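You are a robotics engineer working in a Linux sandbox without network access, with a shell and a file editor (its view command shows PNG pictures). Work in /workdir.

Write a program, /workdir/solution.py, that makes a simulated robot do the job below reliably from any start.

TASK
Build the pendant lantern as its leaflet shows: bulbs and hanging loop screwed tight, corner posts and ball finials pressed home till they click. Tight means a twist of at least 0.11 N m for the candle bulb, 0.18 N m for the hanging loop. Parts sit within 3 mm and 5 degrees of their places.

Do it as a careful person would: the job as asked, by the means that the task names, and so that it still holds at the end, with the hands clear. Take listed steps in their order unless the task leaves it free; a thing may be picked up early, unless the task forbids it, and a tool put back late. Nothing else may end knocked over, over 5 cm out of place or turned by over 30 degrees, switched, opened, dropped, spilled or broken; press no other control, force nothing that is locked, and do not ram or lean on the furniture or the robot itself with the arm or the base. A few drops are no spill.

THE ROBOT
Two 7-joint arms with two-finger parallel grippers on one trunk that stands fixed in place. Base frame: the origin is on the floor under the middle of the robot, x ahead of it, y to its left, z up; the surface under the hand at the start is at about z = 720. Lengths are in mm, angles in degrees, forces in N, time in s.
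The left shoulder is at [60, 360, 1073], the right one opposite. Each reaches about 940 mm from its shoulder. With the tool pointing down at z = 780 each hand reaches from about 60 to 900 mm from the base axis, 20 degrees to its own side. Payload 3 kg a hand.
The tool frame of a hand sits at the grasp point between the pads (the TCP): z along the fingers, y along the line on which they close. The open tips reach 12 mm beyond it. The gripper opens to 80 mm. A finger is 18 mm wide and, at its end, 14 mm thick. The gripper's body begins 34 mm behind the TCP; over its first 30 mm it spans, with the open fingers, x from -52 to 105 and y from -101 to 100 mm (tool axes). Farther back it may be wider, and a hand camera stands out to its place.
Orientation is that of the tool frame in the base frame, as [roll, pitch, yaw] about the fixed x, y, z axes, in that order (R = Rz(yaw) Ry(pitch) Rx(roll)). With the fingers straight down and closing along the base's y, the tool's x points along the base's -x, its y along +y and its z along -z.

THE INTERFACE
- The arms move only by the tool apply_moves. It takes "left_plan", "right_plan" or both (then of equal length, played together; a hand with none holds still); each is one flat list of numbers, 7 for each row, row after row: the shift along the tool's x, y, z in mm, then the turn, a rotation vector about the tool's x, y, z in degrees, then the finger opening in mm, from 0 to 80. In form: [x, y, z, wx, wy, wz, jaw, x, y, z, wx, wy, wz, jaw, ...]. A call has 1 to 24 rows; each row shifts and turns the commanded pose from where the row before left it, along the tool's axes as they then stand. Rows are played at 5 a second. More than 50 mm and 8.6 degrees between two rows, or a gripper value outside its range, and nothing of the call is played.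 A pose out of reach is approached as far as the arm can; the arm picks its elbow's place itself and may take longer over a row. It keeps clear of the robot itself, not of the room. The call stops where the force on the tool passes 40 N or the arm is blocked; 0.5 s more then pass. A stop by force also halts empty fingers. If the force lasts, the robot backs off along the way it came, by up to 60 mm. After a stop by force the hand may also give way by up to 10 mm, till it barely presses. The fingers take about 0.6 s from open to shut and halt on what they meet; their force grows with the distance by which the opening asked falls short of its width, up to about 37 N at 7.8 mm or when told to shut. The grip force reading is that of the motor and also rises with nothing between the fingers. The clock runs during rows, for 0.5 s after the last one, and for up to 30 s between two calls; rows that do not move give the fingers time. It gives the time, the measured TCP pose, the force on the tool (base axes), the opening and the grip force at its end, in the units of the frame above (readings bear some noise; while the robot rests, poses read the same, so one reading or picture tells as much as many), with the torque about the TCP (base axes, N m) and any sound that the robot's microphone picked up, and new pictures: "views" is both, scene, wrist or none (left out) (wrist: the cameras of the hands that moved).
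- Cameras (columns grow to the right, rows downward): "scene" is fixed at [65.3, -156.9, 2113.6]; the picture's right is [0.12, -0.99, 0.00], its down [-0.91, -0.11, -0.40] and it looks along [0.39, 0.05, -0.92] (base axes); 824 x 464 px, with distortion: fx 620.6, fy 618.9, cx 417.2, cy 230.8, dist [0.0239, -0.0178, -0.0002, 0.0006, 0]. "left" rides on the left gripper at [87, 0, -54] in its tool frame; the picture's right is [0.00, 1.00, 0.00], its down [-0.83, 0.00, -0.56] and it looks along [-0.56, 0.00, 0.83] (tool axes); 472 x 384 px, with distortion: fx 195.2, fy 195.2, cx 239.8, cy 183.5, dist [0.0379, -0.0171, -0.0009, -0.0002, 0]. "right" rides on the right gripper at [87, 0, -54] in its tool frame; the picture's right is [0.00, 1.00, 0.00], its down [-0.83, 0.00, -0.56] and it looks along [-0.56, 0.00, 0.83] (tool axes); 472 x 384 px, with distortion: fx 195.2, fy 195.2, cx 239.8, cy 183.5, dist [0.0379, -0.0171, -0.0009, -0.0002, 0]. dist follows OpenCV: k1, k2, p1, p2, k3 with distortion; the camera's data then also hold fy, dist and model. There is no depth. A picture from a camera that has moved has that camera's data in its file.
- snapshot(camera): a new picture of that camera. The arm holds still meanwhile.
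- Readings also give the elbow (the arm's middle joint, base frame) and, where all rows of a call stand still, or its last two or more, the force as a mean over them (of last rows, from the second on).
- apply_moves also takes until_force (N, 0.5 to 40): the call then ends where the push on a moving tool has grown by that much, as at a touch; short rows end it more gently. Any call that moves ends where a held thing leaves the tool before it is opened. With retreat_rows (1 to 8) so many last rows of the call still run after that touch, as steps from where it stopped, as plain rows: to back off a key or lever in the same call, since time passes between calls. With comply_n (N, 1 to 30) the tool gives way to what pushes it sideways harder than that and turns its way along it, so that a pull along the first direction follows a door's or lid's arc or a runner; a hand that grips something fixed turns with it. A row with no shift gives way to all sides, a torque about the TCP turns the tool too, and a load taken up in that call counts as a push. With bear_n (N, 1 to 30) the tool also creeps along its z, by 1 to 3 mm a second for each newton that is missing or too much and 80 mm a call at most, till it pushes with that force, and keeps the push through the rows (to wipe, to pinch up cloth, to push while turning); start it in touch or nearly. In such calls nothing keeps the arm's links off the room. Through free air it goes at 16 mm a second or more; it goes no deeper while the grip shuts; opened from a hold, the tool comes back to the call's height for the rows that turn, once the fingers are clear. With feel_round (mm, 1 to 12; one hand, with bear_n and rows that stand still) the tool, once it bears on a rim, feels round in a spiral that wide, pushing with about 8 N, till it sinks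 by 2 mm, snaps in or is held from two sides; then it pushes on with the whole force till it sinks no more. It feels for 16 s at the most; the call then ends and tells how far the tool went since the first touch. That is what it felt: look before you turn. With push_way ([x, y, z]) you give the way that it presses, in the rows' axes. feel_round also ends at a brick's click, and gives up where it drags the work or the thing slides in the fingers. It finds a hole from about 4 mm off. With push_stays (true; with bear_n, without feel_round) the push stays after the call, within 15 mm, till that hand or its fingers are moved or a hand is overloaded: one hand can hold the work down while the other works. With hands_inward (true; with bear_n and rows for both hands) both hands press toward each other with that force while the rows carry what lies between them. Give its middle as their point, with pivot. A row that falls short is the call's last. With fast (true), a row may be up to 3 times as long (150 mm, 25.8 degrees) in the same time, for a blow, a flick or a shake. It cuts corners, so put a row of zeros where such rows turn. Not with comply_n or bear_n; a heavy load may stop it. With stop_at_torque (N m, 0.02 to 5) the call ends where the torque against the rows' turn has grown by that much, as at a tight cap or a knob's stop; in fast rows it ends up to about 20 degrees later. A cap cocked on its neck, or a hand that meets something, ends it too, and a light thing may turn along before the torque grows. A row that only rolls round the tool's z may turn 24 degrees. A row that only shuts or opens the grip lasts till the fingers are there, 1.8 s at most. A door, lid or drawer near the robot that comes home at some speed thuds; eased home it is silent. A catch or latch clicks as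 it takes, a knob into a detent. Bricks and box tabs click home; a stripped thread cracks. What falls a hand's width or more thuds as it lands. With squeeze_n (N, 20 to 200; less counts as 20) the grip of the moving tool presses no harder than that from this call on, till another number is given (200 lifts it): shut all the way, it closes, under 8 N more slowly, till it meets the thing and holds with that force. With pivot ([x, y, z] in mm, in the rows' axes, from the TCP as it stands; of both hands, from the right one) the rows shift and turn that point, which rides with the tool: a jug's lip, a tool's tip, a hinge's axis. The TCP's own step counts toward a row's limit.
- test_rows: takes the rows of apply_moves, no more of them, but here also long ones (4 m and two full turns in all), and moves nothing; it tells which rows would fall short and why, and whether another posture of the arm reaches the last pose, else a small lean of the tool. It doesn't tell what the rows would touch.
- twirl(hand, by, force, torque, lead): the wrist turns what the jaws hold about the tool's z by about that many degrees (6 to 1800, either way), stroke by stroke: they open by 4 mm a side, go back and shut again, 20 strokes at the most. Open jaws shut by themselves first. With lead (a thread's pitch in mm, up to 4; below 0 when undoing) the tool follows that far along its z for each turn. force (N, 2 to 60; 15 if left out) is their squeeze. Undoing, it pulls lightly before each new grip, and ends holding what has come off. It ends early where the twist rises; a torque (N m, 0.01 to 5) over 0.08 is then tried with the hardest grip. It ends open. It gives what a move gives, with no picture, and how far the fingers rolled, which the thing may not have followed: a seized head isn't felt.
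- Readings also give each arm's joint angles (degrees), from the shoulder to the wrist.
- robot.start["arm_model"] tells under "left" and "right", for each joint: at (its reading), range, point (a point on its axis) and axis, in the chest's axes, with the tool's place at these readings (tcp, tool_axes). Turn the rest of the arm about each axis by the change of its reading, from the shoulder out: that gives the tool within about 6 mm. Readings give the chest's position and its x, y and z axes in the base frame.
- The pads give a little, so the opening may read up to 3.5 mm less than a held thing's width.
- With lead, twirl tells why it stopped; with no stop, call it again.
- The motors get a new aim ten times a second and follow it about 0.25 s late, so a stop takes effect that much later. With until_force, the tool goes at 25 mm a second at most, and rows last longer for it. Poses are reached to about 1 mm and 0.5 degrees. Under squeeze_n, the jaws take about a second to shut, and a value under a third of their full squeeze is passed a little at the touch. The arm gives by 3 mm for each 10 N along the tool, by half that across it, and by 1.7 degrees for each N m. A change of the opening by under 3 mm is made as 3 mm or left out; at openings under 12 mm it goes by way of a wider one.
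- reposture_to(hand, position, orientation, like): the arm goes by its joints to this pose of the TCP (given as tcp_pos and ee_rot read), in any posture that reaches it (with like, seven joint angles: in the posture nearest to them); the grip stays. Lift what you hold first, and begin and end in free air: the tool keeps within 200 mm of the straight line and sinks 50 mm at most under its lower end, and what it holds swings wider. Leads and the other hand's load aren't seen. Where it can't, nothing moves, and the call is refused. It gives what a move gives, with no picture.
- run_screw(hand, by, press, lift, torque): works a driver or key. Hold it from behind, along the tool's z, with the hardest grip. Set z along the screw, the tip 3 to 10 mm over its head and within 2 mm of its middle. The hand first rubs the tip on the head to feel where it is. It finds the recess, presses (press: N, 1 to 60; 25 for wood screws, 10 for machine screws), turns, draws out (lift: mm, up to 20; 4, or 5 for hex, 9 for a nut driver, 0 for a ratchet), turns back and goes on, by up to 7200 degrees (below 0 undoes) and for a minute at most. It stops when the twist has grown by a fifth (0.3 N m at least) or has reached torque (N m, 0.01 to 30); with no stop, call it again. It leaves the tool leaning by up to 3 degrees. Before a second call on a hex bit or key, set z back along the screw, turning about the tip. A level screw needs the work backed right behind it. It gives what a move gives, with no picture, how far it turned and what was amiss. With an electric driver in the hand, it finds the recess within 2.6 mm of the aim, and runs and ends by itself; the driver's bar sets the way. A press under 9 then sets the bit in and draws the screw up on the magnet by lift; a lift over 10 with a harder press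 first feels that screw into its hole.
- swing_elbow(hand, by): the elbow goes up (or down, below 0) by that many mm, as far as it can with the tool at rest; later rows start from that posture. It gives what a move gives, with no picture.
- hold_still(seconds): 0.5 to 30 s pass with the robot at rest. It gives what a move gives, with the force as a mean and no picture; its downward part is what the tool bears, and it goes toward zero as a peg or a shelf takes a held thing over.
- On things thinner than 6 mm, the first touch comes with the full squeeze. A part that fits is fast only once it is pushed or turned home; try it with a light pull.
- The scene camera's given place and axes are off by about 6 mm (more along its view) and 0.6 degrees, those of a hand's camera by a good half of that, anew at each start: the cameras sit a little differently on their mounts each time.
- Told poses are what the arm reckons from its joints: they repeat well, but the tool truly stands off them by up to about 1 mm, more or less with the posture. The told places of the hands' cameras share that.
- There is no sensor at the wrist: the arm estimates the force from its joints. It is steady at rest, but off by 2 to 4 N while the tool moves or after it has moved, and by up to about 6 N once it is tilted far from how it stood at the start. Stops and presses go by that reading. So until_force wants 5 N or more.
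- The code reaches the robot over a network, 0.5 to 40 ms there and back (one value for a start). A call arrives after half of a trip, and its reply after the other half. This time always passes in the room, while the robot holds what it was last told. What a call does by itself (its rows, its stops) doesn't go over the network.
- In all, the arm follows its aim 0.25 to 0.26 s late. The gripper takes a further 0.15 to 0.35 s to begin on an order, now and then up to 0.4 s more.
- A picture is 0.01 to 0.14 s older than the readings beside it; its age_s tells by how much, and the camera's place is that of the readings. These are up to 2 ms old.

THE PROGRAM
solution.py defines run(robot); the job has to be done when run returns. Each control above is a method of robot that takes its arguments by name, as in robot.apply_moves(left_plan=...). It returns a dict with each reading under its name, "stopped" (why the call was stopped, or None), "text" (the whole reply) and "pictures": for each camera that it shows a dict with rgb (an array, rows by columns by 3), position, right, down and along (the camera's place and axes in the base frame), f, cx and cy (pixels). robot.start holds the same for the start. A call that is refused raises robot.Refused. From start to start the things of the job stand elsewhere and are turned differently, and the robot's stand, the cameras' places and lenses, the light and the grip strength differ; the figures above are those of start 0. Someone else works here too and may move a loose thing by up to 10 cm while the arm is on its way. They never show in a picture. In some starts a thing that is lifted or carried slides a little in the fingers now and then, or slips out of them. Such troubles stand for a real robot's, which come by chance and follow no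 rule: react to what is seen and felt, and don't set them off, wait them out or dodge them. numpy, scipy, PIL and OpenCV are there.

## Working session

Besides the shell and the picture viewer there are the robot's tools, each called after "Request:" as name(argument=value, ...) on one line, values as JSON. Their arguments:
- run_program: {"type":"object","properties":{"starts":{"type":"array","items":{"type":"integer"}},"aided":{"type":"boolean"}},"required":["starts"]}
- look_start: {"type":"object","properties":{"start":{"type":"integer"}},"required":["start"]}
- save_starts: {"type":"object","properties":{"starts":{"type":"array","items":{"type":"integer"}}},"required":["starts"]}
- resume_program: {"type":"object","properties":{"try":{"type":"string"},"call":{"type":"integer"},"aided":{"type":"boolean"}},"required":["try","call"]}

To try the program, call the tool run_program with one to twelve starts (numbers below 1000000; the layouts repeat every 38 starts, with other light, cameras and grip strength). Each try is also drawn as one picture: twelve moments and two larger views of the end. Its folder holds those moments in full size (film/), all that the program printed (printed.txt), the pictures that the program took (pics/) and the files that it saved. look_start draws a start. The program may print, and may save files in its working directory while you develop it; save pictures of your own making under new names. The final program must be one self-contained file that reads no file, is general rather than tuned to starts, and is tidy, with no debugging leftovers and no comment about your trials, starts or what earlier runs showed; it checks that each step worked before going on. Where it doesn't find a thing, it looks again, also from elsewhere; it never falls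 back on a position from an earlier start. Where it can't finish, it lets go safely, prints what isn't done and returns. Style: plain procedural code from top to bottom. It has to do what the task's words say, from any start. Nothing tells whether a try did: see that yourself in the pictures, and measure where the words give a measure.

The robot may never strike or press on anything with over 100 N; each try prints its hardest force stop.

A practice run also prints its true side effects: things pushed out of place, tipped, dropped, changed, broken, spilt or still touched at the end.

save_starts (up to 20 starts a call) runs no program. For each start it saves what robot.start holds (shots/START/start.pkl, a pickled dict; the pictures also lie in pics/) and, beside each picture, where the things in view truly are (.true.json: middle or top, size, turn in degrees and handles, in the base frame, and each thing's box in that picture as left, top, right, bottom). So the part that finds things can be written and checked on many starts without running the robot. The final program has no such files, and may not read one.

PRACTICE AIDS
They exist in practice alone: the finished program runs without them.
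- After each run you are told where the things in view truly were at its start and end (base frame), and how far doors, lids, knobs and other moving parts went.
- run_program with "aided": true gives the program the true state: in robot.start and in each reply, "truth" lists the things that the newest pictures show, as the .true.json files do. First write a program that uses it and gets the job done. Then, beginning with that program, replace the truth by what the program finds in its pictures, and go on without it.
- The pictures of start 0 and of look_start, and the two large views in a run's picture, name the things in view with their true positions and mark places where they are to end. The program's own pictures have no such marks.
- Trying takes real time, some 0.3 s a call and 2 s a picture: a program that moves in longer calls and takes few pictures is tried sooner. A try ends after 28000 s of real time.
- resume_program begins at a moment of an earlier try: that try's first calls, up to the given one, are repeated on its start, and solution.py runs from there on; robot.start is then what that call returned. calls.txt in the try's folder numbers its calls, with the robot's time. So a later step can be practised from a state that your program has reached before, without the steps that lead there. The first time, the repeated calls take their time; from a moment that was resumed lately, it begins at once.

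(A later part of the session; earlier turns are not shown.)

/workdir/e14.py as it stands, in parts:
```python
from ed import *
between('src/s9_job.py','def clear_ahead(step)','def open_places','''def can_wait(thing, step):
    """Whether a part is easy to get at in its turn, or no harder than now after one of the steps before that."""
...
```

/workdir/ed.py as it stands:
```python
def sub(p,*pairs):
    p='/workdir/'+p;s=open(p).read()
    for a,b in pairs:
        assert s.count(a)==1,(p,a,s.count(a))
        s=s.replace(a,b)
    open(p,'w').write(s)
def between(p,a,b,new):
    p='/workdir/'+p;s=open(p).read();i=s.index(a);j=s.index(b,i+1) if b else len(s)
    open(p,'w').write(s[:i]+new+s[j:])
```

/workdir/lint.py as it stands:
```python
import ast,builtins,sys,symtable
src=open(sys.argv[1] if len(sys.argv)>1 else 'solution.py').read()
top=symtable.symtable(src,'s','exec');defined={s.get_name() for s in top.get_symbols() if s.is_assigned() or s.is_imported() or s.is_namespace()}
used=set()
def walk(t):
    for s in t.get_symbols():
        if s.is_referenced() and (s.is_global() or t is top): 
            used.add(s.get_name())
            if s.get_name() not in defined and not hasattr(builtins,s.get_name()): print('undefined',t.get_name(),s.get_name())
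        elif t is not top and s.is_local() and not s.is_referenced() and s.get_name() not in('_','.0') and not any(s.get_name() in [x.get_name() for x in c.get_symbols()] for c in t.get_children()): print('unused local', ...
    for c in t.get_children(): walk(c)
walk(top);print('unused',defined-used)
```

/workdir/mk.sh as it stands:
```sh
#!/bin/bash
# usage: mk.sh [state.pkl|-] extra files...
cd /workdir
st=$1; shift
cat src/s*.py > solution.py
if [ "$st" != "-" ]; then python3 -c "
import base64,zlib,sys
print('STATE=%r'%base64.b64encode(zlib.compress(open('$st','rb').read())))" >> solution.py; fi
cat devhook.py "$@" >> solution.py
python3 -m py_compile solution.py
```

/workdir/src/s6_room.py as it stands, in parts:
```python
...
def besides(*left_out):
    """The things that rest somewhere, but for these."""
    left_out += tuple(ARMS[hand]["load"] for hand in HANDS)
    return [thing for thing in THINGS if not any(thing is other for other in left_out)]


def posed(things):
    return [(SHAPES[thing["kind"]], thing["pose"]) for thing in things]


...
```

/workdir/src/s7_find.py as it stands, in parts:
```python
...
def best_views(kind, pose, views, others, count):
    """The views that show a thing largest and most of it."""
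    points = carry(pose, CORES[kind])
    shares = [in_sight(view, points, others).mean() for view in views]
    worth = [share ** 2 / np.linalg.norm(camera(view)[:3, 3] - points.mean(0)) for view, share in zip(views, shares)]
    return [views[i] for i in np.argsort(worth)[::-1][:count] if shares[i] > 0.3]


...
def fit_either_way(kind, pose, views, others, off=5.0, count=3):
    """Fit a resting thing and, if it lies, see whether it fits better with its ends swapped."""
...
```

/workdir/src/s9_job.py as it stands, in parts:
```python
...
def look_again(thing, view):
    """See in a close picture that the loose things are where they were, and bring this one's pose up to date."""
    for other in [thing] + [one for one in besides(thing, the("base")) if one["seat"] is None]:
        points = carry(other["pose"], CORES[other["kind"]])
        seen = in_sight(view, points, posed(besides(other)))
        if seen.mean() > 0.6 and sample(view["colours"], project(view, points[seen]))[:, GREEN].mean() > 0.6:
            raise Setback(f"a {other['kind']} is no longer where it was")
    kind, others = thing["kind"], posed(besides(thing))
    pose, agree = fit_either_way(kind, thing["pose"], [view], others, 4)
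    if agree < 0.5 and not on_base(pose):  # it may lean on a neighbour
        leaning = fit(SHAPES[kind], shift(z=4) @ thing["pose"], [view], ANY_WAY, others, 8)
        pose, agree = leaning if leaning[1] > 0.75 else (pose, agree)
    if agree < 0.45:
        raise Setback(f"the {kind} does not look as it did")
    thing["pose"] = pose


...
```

```bash
cd /workdir; cat src/s7_find.py
```

```text
# ---------------------------------------------------------------- finding things

KIT = {"base": 1, "roof": 1, "block": 1, "rack": 1, "post": 4, "bulb": 3, "sleeve": 3, "cup": 3, "loop": 1,
       "collar": 1, "finial": 4}
# The height of its foot and its tilt, for each part that can lie on its side.
LYING = {"bulb": (20.6, 97), "finial": (7.8, 86), "loop": (14.8, 103.6), "sleeve": (12, 90), "post": (6, 90)}
CELL = 2.0
EYE_LEEWAY = [4, 4, 4, 0.5, 0.5, 0.5]
ANY_WAY = [4, 4, 4, 12, 12, 12]  # the leeway of a thing that does not rest flat


def lies(pose):
    return bool(abs(pose[2, 2]) < 0.7)


def ways_to_rest(kind):
    """The poses in which a thing can rest on the table, its middle over the origin."""
    poses = [shift(z=LYING[kind][0]) @ turn(y=LYING[kind][1]) @ turn(z=90)] if kind in LYING else []
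    poses += [np.eye(4)] if kind not in ("bulb", "post") else []
    return [shift(*-carry(pose, SHAPES[kind]["middle"])[:2], TABLE_Z) @ pose for pose in poses]


def askew(thing):
    """Whether a thing leans or lies on something, so that a grip on it can't be trusted for building."""
    kind, pose = thing["kind"], thing["pose"]
    if angle(pose[:3, 2], UP) < 8:
        return False
    rest = ways_to_rest(kind)[0]
    return (abs(angle(pose[:3, 2], UP) - angle(rest[:3, 2], UP)) > (18 if kind == "bulb" else 12)
            or middle_of(kind, pose)[2] > middle_of(kind, rest)[2] + 3)


def body(kind):
    """A thing's largest solid."""
    return max(SHAPES[kind]["solids"], key=lambda solid: np.ptp(solid["corners"], axis=0).prod())


def core(kind):
    """Points spread through the inside of a thing, where it has its main colour."""
    form, dice = SHAPES[kind], np.random.default_rng(0)
    points = dice.uniform(form["corners"].min(0), form["corners"].max(0), (3000, 3))
    depths = [(points @ solid["planes"][:, :3].T + solid["planes"][:, 3]).max(1) for solid in form["solids"]
              if solid["colour"] == body(kind)["colour"]]
    return points[np.min(depths, axis=0) < -1][:150]


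CORES = {kind: core(kind) for kind in KIT}


def table_grid(cell, z):
    x, y = np.meshgrid(np.arange(160, 1150, cell), np.arange(-850, 700, cell), indexing="ij")
    return np.dstack([x, y, np.full_like(x, z)])


def covered(view, shapes, grow, colour=None):
    return cv2.dilate(paint(view, shapes, colour), cv2.getStructuringElement(cv2.MORPH_ELLIPSE, (2 * grow + 1,) * 2))


def ballots(view, things):
    """For each pixel beside the hand: its colour shares, or a sixth share where a known thing shows."""
    known = covered(view, posed(things), 2)[..., None]
    hand = covered(view, gripper_at(view["tool"], view["jaw"]), 8)[..., None]
    shares = np.dstack([view["colours"] * (1 - known), known]) * (1 - hand)
    return np.pad(shares[2:-2, 2:-2], ((2, 2), (2, 2), (0, 0)))


def likely_poses(kind, views, things):
    """Where the pictures show an unclaimed patch like this thing: groups of poses, the best place first."""
    if kind == "post":
        yield from ((1, [rack["pose"] @ shift(x, 0, RACK_FLOOR)]) for rack in every("rack") for x in RACK_SLOTS)
    form, papers, found = SHAPES[kind], [ballots(view, things) for view in views], []
    half = int(form["radius"] / CELL) + 8
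    for rest in ways_to_rest(kind):
        grid = table_grid(CELL, carry(rest, body(kind)["corners"])[:, 2].mean())
        coarse = [project(view, cv2.resize(grid, None, fx=0.2, fy=0.2)).astype(np.float32) for view in views]
        votes = sum(sample(np.dstack([paper[..., body(kind)["colour"]], paper[..., GREEN], paper[..., :5].sum(2)]),
                           cv2.resize(pixels, grid.shape[1::-1])) for paper, pixels in zip(papers, coarse))
        own, green, count = cv2.split(votes)
        alike = np.clip((0.7 * own + 0.3 * count - 1.3 * green) / (count + 0.1), 0, 1)
        taken = np.clip((count - 2 * green) / (count + 0.1), 0, 1)
        turns = range(0, 360, 10) if lies(rest) or len(form["solids"]) > 2 or form["radius"] > 60 else [0]
        scores = []
        for degrees in turns:
            inside = np.zeros((2 * half + 1,) * 2, np.uint8)
            for solid in form["solids"]:
                flat = carry(turn(z=degrees) @ rest, solid["corners"])[:, 1::-1] / CELL + half
                cv2.fillConvexPoly(inside, cv2.convexHull(np.round(16 * flat).astype(np.int32)), 1, shift=4)
            around = cv2.dilate(inside, cv2.getStructuringElement(cv2.MORPH_ELLIPSE, (9, 9))) - inside
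            scores.append(cv2.filter2D(alike, -1, inside / inside.sum()) - cv2.filter2D(taken, -1, around / around.sum()))
        scores = np.array(scores)
        best = scores.max(0)
        for _ in range(8):
            row, column = np.unravel_index(best.argmax(), best.shape)
            here = scores[:, row, column]
            peaks = (here >= np.roll(here, 1)) & (here >= np.roll(here, -1)) & (here > 0.9 * here.max())
            ways = np.array(turns)[peaks]
            found.append((here.max(), [shift(*grid[row, column, :2]) @ turn(z=degrees) @ rest for degrees in ways]))
            cv2.circle(best, (int(column), int(row)), half // 2, -1.0, -1)
    yield from sorted((pair for pair in found if pair[0] > 0.15), key=lambda pair: -pair[0])


def best_views(kind, pose, views, others, count):
    """The views that show a thing largest and most of it."""
    points = carry(pose, CORES[kind])
    shares = [in_sight(view, points, others).mean() for view in views]
    worth = [share ** 2 / np.linalg.norm(camera(view)[:3, 3] - points.mean(0)) for view, share in zip(views, shares)]
    return [views[i] for i in np.argsort(worth)[::-1][:count] if shares[i] > 0.3]


def fit_resting(kind, pose, views, others, off=5.0, count=3):
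    """Fit a thing that rests somewhere, from a pose that may be so many mm off."""
    views = best_views(kind, pose, views, others, count)
    if not views:
        return pose, 0.0
    form = SHAPES[kind]
    spin = min(np.degrees(off / form["radius"]), 20)
    if lies(pose):
        leeway, axes = [off, off, 0.2, 0, 5 if kind == "bulb" else 0.5, spin], turn(z=heading(pose[:3, 2]))[:3, :3]
    else:
        tip = 1.0 if kind == "post" else 0
        leeway, axes = [off, off, 0, tip, tip, 3 if kind == "post" else spin], np.eye(3)
    nearest = min(np.linalg.norm(camera(view)[:3, 3] - carry(pose, form["middle"])) for view in views)
    return fit(form, pose, views, leeway, others, np.clip(1.5 * off * views[0]["focal"][0] / nearest, 3, 12), axes)


def traces(kind, view, others):
    """For each pixel: above zero where it has this thing's colour for no other known reason, below zero on the table."""
    colour = body(kind)["colour"]
    own = view["colours"][..., colour] * (1 - covered(view, others, 2, colour))
    trace = (own - 2 * view["colours"][..., GREEN]) * (1 - covered(view, gripper_at(view["tool"], view["jaw"]), 8))
    return np.pad(trace[2:-2, 2:-2], 2)


def likeliest(kind, fits, views, others):
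    """That of some (pose, agreement) pairs which best accounts for edges and traces; in doubt the first."""
    marks = [traces(kind, view, others) for view in views]
    covers = [sum((mark * paint(view, [(SHAPES[kind], pose)])).sum() for mark, view in zip(marks, views))
              for pose, _ in fits]
    merits = np.array([agree for _, agree in fits]) + np.array(covers) / max(np.abs(covers).max(), 50)
    merits[0] += 0.02
    return fits[merits.argmax()]


def fit_either_way(kind, pose, views, others, off=5.0, count=3):
    """Fit a resting thing and, if it lies, see whether it fits better with its ends swapped."""
    views = best_views(kind, pose, views, others, count)
    pose, agree = fit_resting(kind, pose, views, others, off)
    if not lies(pose):
        return pose, agree
    pivot, axis = middle_of(kind, pose), UP
    if kind == "post":
        pivot, axis = carry(pose, body(kind)["corners"].mean(0)), pose[:3, 1]
    swapped = fit_resting(kind, nudged(pose, np.hstack([0, 0, 0, 180 * axis]), pivot), views, others, off)
    return likeliest(kind, [(pose, agree), swapped], views, others)


def missing(kind):
    return KIT[kind] - len(every(kind))


def locate(kind, views, guesses=(), count=3):
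    """Add the missing things of this kind to the known ones, as far as the views show them."""
    wanted, others, found = missing(kind), posed(besides()), []
    tries = itertools.chain([(0.6, [pose]) for pose in guesses], likely_poses(kind, views, besides()))
    for score, poses in tries if wanted else []:
        pose, agree = max((fit_either_way(kind, pose, views, others, count=count) for pose in poses),
                          key=lambda pair: pair[1])
        taken = [thing["pose"] for thing in besides() if thing["kind"] == kind] + [pose for pose, _, _ in found]
        middle = middle_of(kind, pose)
        new = all(np.linalg.norm(middle - middle_of(kind, at)) > 14 for at in taken)
        if new and agree > 0.5 and within_table(middle) > -10:
            found.append((pose, agree, score))
        if sum(agree > 0.65 for _, agree, _ in found) == wanted:
            break
    found.sort(key=lambda one: -one[1] - one[2])
    THINGS.extend({"kind": kind, "pose": pose, "seat": None} for pose, _, _ in found[:wanted])


def map_clutter(views):
    """Find the table's top, and what stands on it besides the kit."""
    cell, papers = 10.0, [ballots(view, besides()) for view in views]

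    def votes(z):
        return sum(sample(paper, project(view, table_grid(cell, z))) for paper, view in zip(papers, views))

    def filled(shares):
        return (shares[..., GREEN] < 0.5) & (shares[..., :4].sum(2) >= shares[..., 5])

    def opened(mask, size):
        return cv2.morphologyEx(mask.astype(np.uint8), cv2.MORPH_OPEN, np.ones((size, size))) > 0

    grid, shares = table_grid(cell, TABLE_Z), votes(TABLE_Z + 4)
    table = cv2.boxPoints(cv2.minAreaRect(grid[opened(shares[..., GREEN] > 0.9, 5)][:, :2].astype(np.float32)))
    ROOM["edges"] = ConvexHull(table).equations
    wall = grid[..., 0] > np.sort(table[:, 0])[2] - 20
    taken = opened(filled(shares) & (within_table(grid) > 15), 3)
    wooden = opened(taken & (shares[..., WOOD] > 0.4 * shares.sum(2)), 2)
    leaflets = taken & ~wall & (cv2.dilate(wooden.astype(np.uint8), np.ones((25, 25))) == 0)
    count = np.cumsum(taken, axis=0)
    depth = cell * (count - np.maximum.accumulate(np.where(taken, 0, count), axis=0))
    taken, points = taken | wall, []
    for height in np.arange(4, 290, cell):  # a leaflet leans back; the rest is as high as the views allow
        above = taken & np.where(leaflets, 1.65 * depth > height, filled(votes(TABLE_Z + height + cell)) | wall)
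        points.append(grid[taken & (cv2.erode(above.astype(np.uint8), np.ones((3, 3))) == 0)] + height * UP)
        taken = above
    ROOM["clutter"] = np.vstack(points)


def scan(yaw=0):
    """Pictures of the whole table from above, the cameras looking toward yaw."""
    views = []
    for hand, lanes in zip(HANDS, ((-480, -300, -120), (380, 210, 40))):
        for number, y in enumerate(lanes):
            for x, lean in ((480, 25), (680, 15))[::(-1) ** number]:
                travel(hand, hand_pose((x, y, SURVEY_Z), yaw, lean))
                if ARMS[hand]["jaw"] < 80:
                    set_jaws(hand, 80)
                views.append(look(hand))
    return views


def close_views(hand, place, yaws):
    """Close pictures of a place from as many of these sides as the arm has room for."""
    views = []
    for yaw in yaws:
        for distance, lean in itertools.product((190, 250, 310), (10, 0, 25)):
            tool = hand_pose((0, 0, 0), easy_yaw(hand, place) + yaw, lean)
            tool[:3, 3] = place - carry(tool @ EYES[hand], distance * UP)
            if strain(hand, [tool], [80], 0, obstacles(besides()))[0] < 6:
                ARMS[hand]["jaw"] = 80.0
                travel(hand, tool)
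                views.append(look(hand))
                break
    return views


def nearest_hand(place):
    return min(HANDS, key=lambda hand: stretch(hand, place))


def calibrate(hand, views):
    """Find how a camera truly sits on its hand, by looking at one large part from all round."""
    thing = min((the("base"), the("roof")), key=lambda one: stretch(hand, one["pose"][:3, 3]))
    form, others, before = SHAPES[thing["kind"]], posed(besides(thing)), EYES[hand]
    close = close_views(hand, carry(thing["pose"], form["middle"]), (-120, -40, 40, 120))
    own = close + [view for view in views if view["hand"] == hand]
    pose, _ = fit(form, thing["pose"], own, [6, 6, 0, 0, 0, 2], others, 12, eye_leeway=EYE_LEEWAY)
    if fit(form, pose, close or own, np.zeros(6), others, 2)[1] < 0.55:
        EYES[hand] = before
        raise Setback(f"the {thing['kind']} is no longer where it was")
    thing["pose"] = pose


def first_survey(views):
    """Find everything on the table, and calibrate both cameras."""
    THINGS.clear()
    locate("base", views, count=1)
    base = the("base")
    for hand, off in zip(HANDS, (5, 0)):
        base["pose"], _ = fit(SHAPES["base"], base["pose"], [view for view in views if view["hand"] == hand],
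                              [off, off, 0, 0, 0, off], reach=8, eye_leeway=EYE_LEEWAY)
    for kind in KIT:
        locate(kind, views)
    map_clutter(views)
    for hand in reversed(HANDS):
        calibrate(hand, views)
    take_stock(views)
    parts = besides(*every("rack"), *every("block"))
    ROOM.update(home=the("base")["pose"], backdrops=[cv2.dilate(ballots(view, parts), np.ones((7, 7))) for view in views])


def move_base(pose):
    """Note where the base stands, and with it all that is built on it."""
    the("base")["pose"] = shift(*pose[:2, 3], TABLE_Z) @ turn(z=heading(pose[:3, 0]))
    for thing in THINGS:
        if thing["seat"] is not None:
            thing["pose"] = the("base")["pose"] @ thing["seat"]


def take_stock(views):
    """Find anew where the base and all loose things are."""
    base = the("base")
    loose = [thing for thing in besides(base) if thing["seat"] is None]
    THINGS[:] = besides(*loose)
    built = besides(base)
    places = ([shift(*(poses[0][:2, 3] - base["pose"][:2, 3])) @ base["pose"] @ turn(z=degrees)
               for degrees in range(-40, 41, 10)] for _, poses in likely_poses("base", views, []))
    for poses in itertools.chain([[base["pose"]]], places):
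        pose, agree = max((fit_resting("base", pose, views, [(SHAPES[one["kind"]], pose @ one["seat"]) for one in built], 7)
                           for pose in poses), key=lambda pair: pair[1])
        if agree > 0.55:
            move_base(pose)
            break
    else:
        raise Setback("the base is not to be seen")
    for kind in KIT:
        locate(kind, views, [thing["pose"] for thing in loose if thing["kind"] == kind and not askew(thing)])
    map_clutter(views)


# ---------------------------------------------------------------- finding a part that has strayed

def clouds(kind, views):
    """The clouds of points that a scan shows newly in this thing's colour, the clearest first."""
    cell = 5.0
    marks = [np.minimum(traces(kind, view, posed(besides())), backdrop[..., body(kind)["colour"]] < 0.2)
             for view, backdrop in zip(views, ROOM["backdrops"])]
    grid = np.stack([table_grid(cell, TABLE_Z + height) for height in np.arange(5, 270, cell)])
    inside, votes = within_table(grid[0]) > 0, np.zeros(grid.shape[:3])
    for level, points in zip(votes, grid):
        for mark, view in zip(marks, views):
            coarse = project(view, cv2.resize(points, None, fx=0.5, fy=0.5)).astype(np.float32)
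            level += sample(mark, cv2.resize(coarse, points.shape[1::-1])) * inside
    labels, count = ndimage.label(ndimage.binary_dilation(votes > 1.5))
    weights = ndimage.sum_labels(np.maximum(votes - 1.5, 0) ** 2, labels, np.arange(count) + 1)
    return [grid[(labels == label + 1) & (votes > max(1.5, 0.4 * votes[labels == label + 1].max()))]
            for label in np.argsort(-weights)[:7]]


def poses_over(kind, cloud, views):
    """Poses near a cloud in which a thing covers its traces in the views, each with how well it does."""
    form, dice, count, tries = SHAPES[kind], np.random.default_rng(0), 24, 60
    marks, tree = [cv2.GaussianBlur(traces(kind, view, posed(besides())), (0, 0), 1) for view in views], cKDTree(cloud)
    places, turns = dice.choice(cloud, count), Rotation.from_quat(dice.normal(size=(count, 4)))
    for step in np.geomspace(1, 0.02, 30):
        noise = dice.normal(size=(tries, count, 6)) * step * np.linspace(0, 1, tries)[:, None, None]
        places = (places + 20 * noise[..., :3]).reshape(-1, 3)
        turns = Rotation.from_rotvec(noise[..., 3:].reshape(-1, 3)) * turns[np.tile(np.arange(count), tries)]
        points = places[:, None] + (CORES[kind] - form["middle"]) @ turns.as_matrix().transpose(0, 2, 1)
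        scores = np.mean([sample(mark, project(view, points)).mean(1) for mark, view in zip(marks, views)], axis=0)
        outside, sunk = tree.query(places)[0] - 0.5 * form["radius"], TABLE_Z - points[..., 2].min(1)
        scores -= (np.maximum(outside, 0) + np.maximum(sunk, 0)) / 20
        best = scores.reshape(tries, count).argmax(0) * count + np.arange(count)
        places, turns, scores = places[best], turns[best], scores[best]
    return [(score, shift(*place) @ turn(*twist) @ shift(*-form["middle"]))
            for score, place, twist in zip(scores, places, turns.as_rotvec(degrees=True))]


def buried(kind, pose):
    """Whether a pose would put a thing inside the wood of the rack or the block."""
    points = carry(pose, CORES[kind])
    return any((distance_to(form, at, points) < -2).mean() > 0.25 for form, at in posed(every("rack") + every("block")))


def identify(kind, cloud, views):
    """Add a thing that rests on or against others at a cloud, if close views show one there."""
    fits = [fit(SHAPES[kind], pose, views, ANY_WAY, posed(besides()), 4)
            for score, pose in poses_over(kind, cloud, views) if score > 0.1]
    fits = [(pose, agree) for pose, agree in fits if agree > 0.55 and not buried(kind, pose)]
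    if fits:
        pose = likeliest(kind, fits, views, posed(besides()))[0]
        if lies(pose):
            step = {"post": 90, "roof": 90, "loop": 180}.get(kind, 1)
            pose = pose @ turn(z=step * round((heading(pose[2, :3]) - 90) / step))
        THINGS.append({"kind": kind, "pose": fit_either_way(kind, pose, views, posed(besides()), 8)[0], "seat": None})


def confirmed(thing):
    """Whether close pictures bear out a thing that was seen from afar."""
    kind, middle = thing["kind"], middle_of(thing["kind"], thing["pose"])
    close = close_views(nearest_hand(middle), middle, (-90, 0, 90))
    return fit_either_way(kind, thing["pose"], close, posed(besides(thing)))[1] > 0.55


def search(kind, views):
    """Look for missing things: closely where a scan shows their colour, and then all over from other sides."""
    for cloud in clouds(kind, views):
        if missing(kind):
            close = close_views(nearest_hand(cloud.mean(0)), cloud.mean(0), (-120, -40, 40, 120))
            if len(close) > 1:
                identify(kind, cloud, close)
    for yaw in (-70, 70):
        if missing(kind):
            known = len(THINGS)
            locate(kind, scan(yaw))
            THINGS[known:] = [thing for thing in THINGS[known:] if confirmed(thing)]
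    map_clutter(views)
```

```bash
cd /workdir; cat > e15.py <<'E'
from ed import *
sub('src/s9_job.py',('''    kind, others = thing["kind"], posed(besides(thing))
    pose, agree = fit_either_way(kind, thing["pose"], [view], others, 4)
''','''    kind, others = thing["kind"], posed(besides(thing))
    if not best_views(kind, thing["pose"], [view], others, 1):  # hidden from here; the grip will tell
        return
    pose, agree = fit_either_way(kind, thing["pose"], [view], others, 4)
'''))
E
python3 e15.py; ./mk.sh -; python3 lint.py | grep -v "unused local"; rm -rf src_053; cp -r src src_053; df -h /workdir | tail -1
```

```text
undefined restore STATE
unused {'core', 'skin', 'time'}
/dev/vda        252G  5.3G   76G   7% /
```

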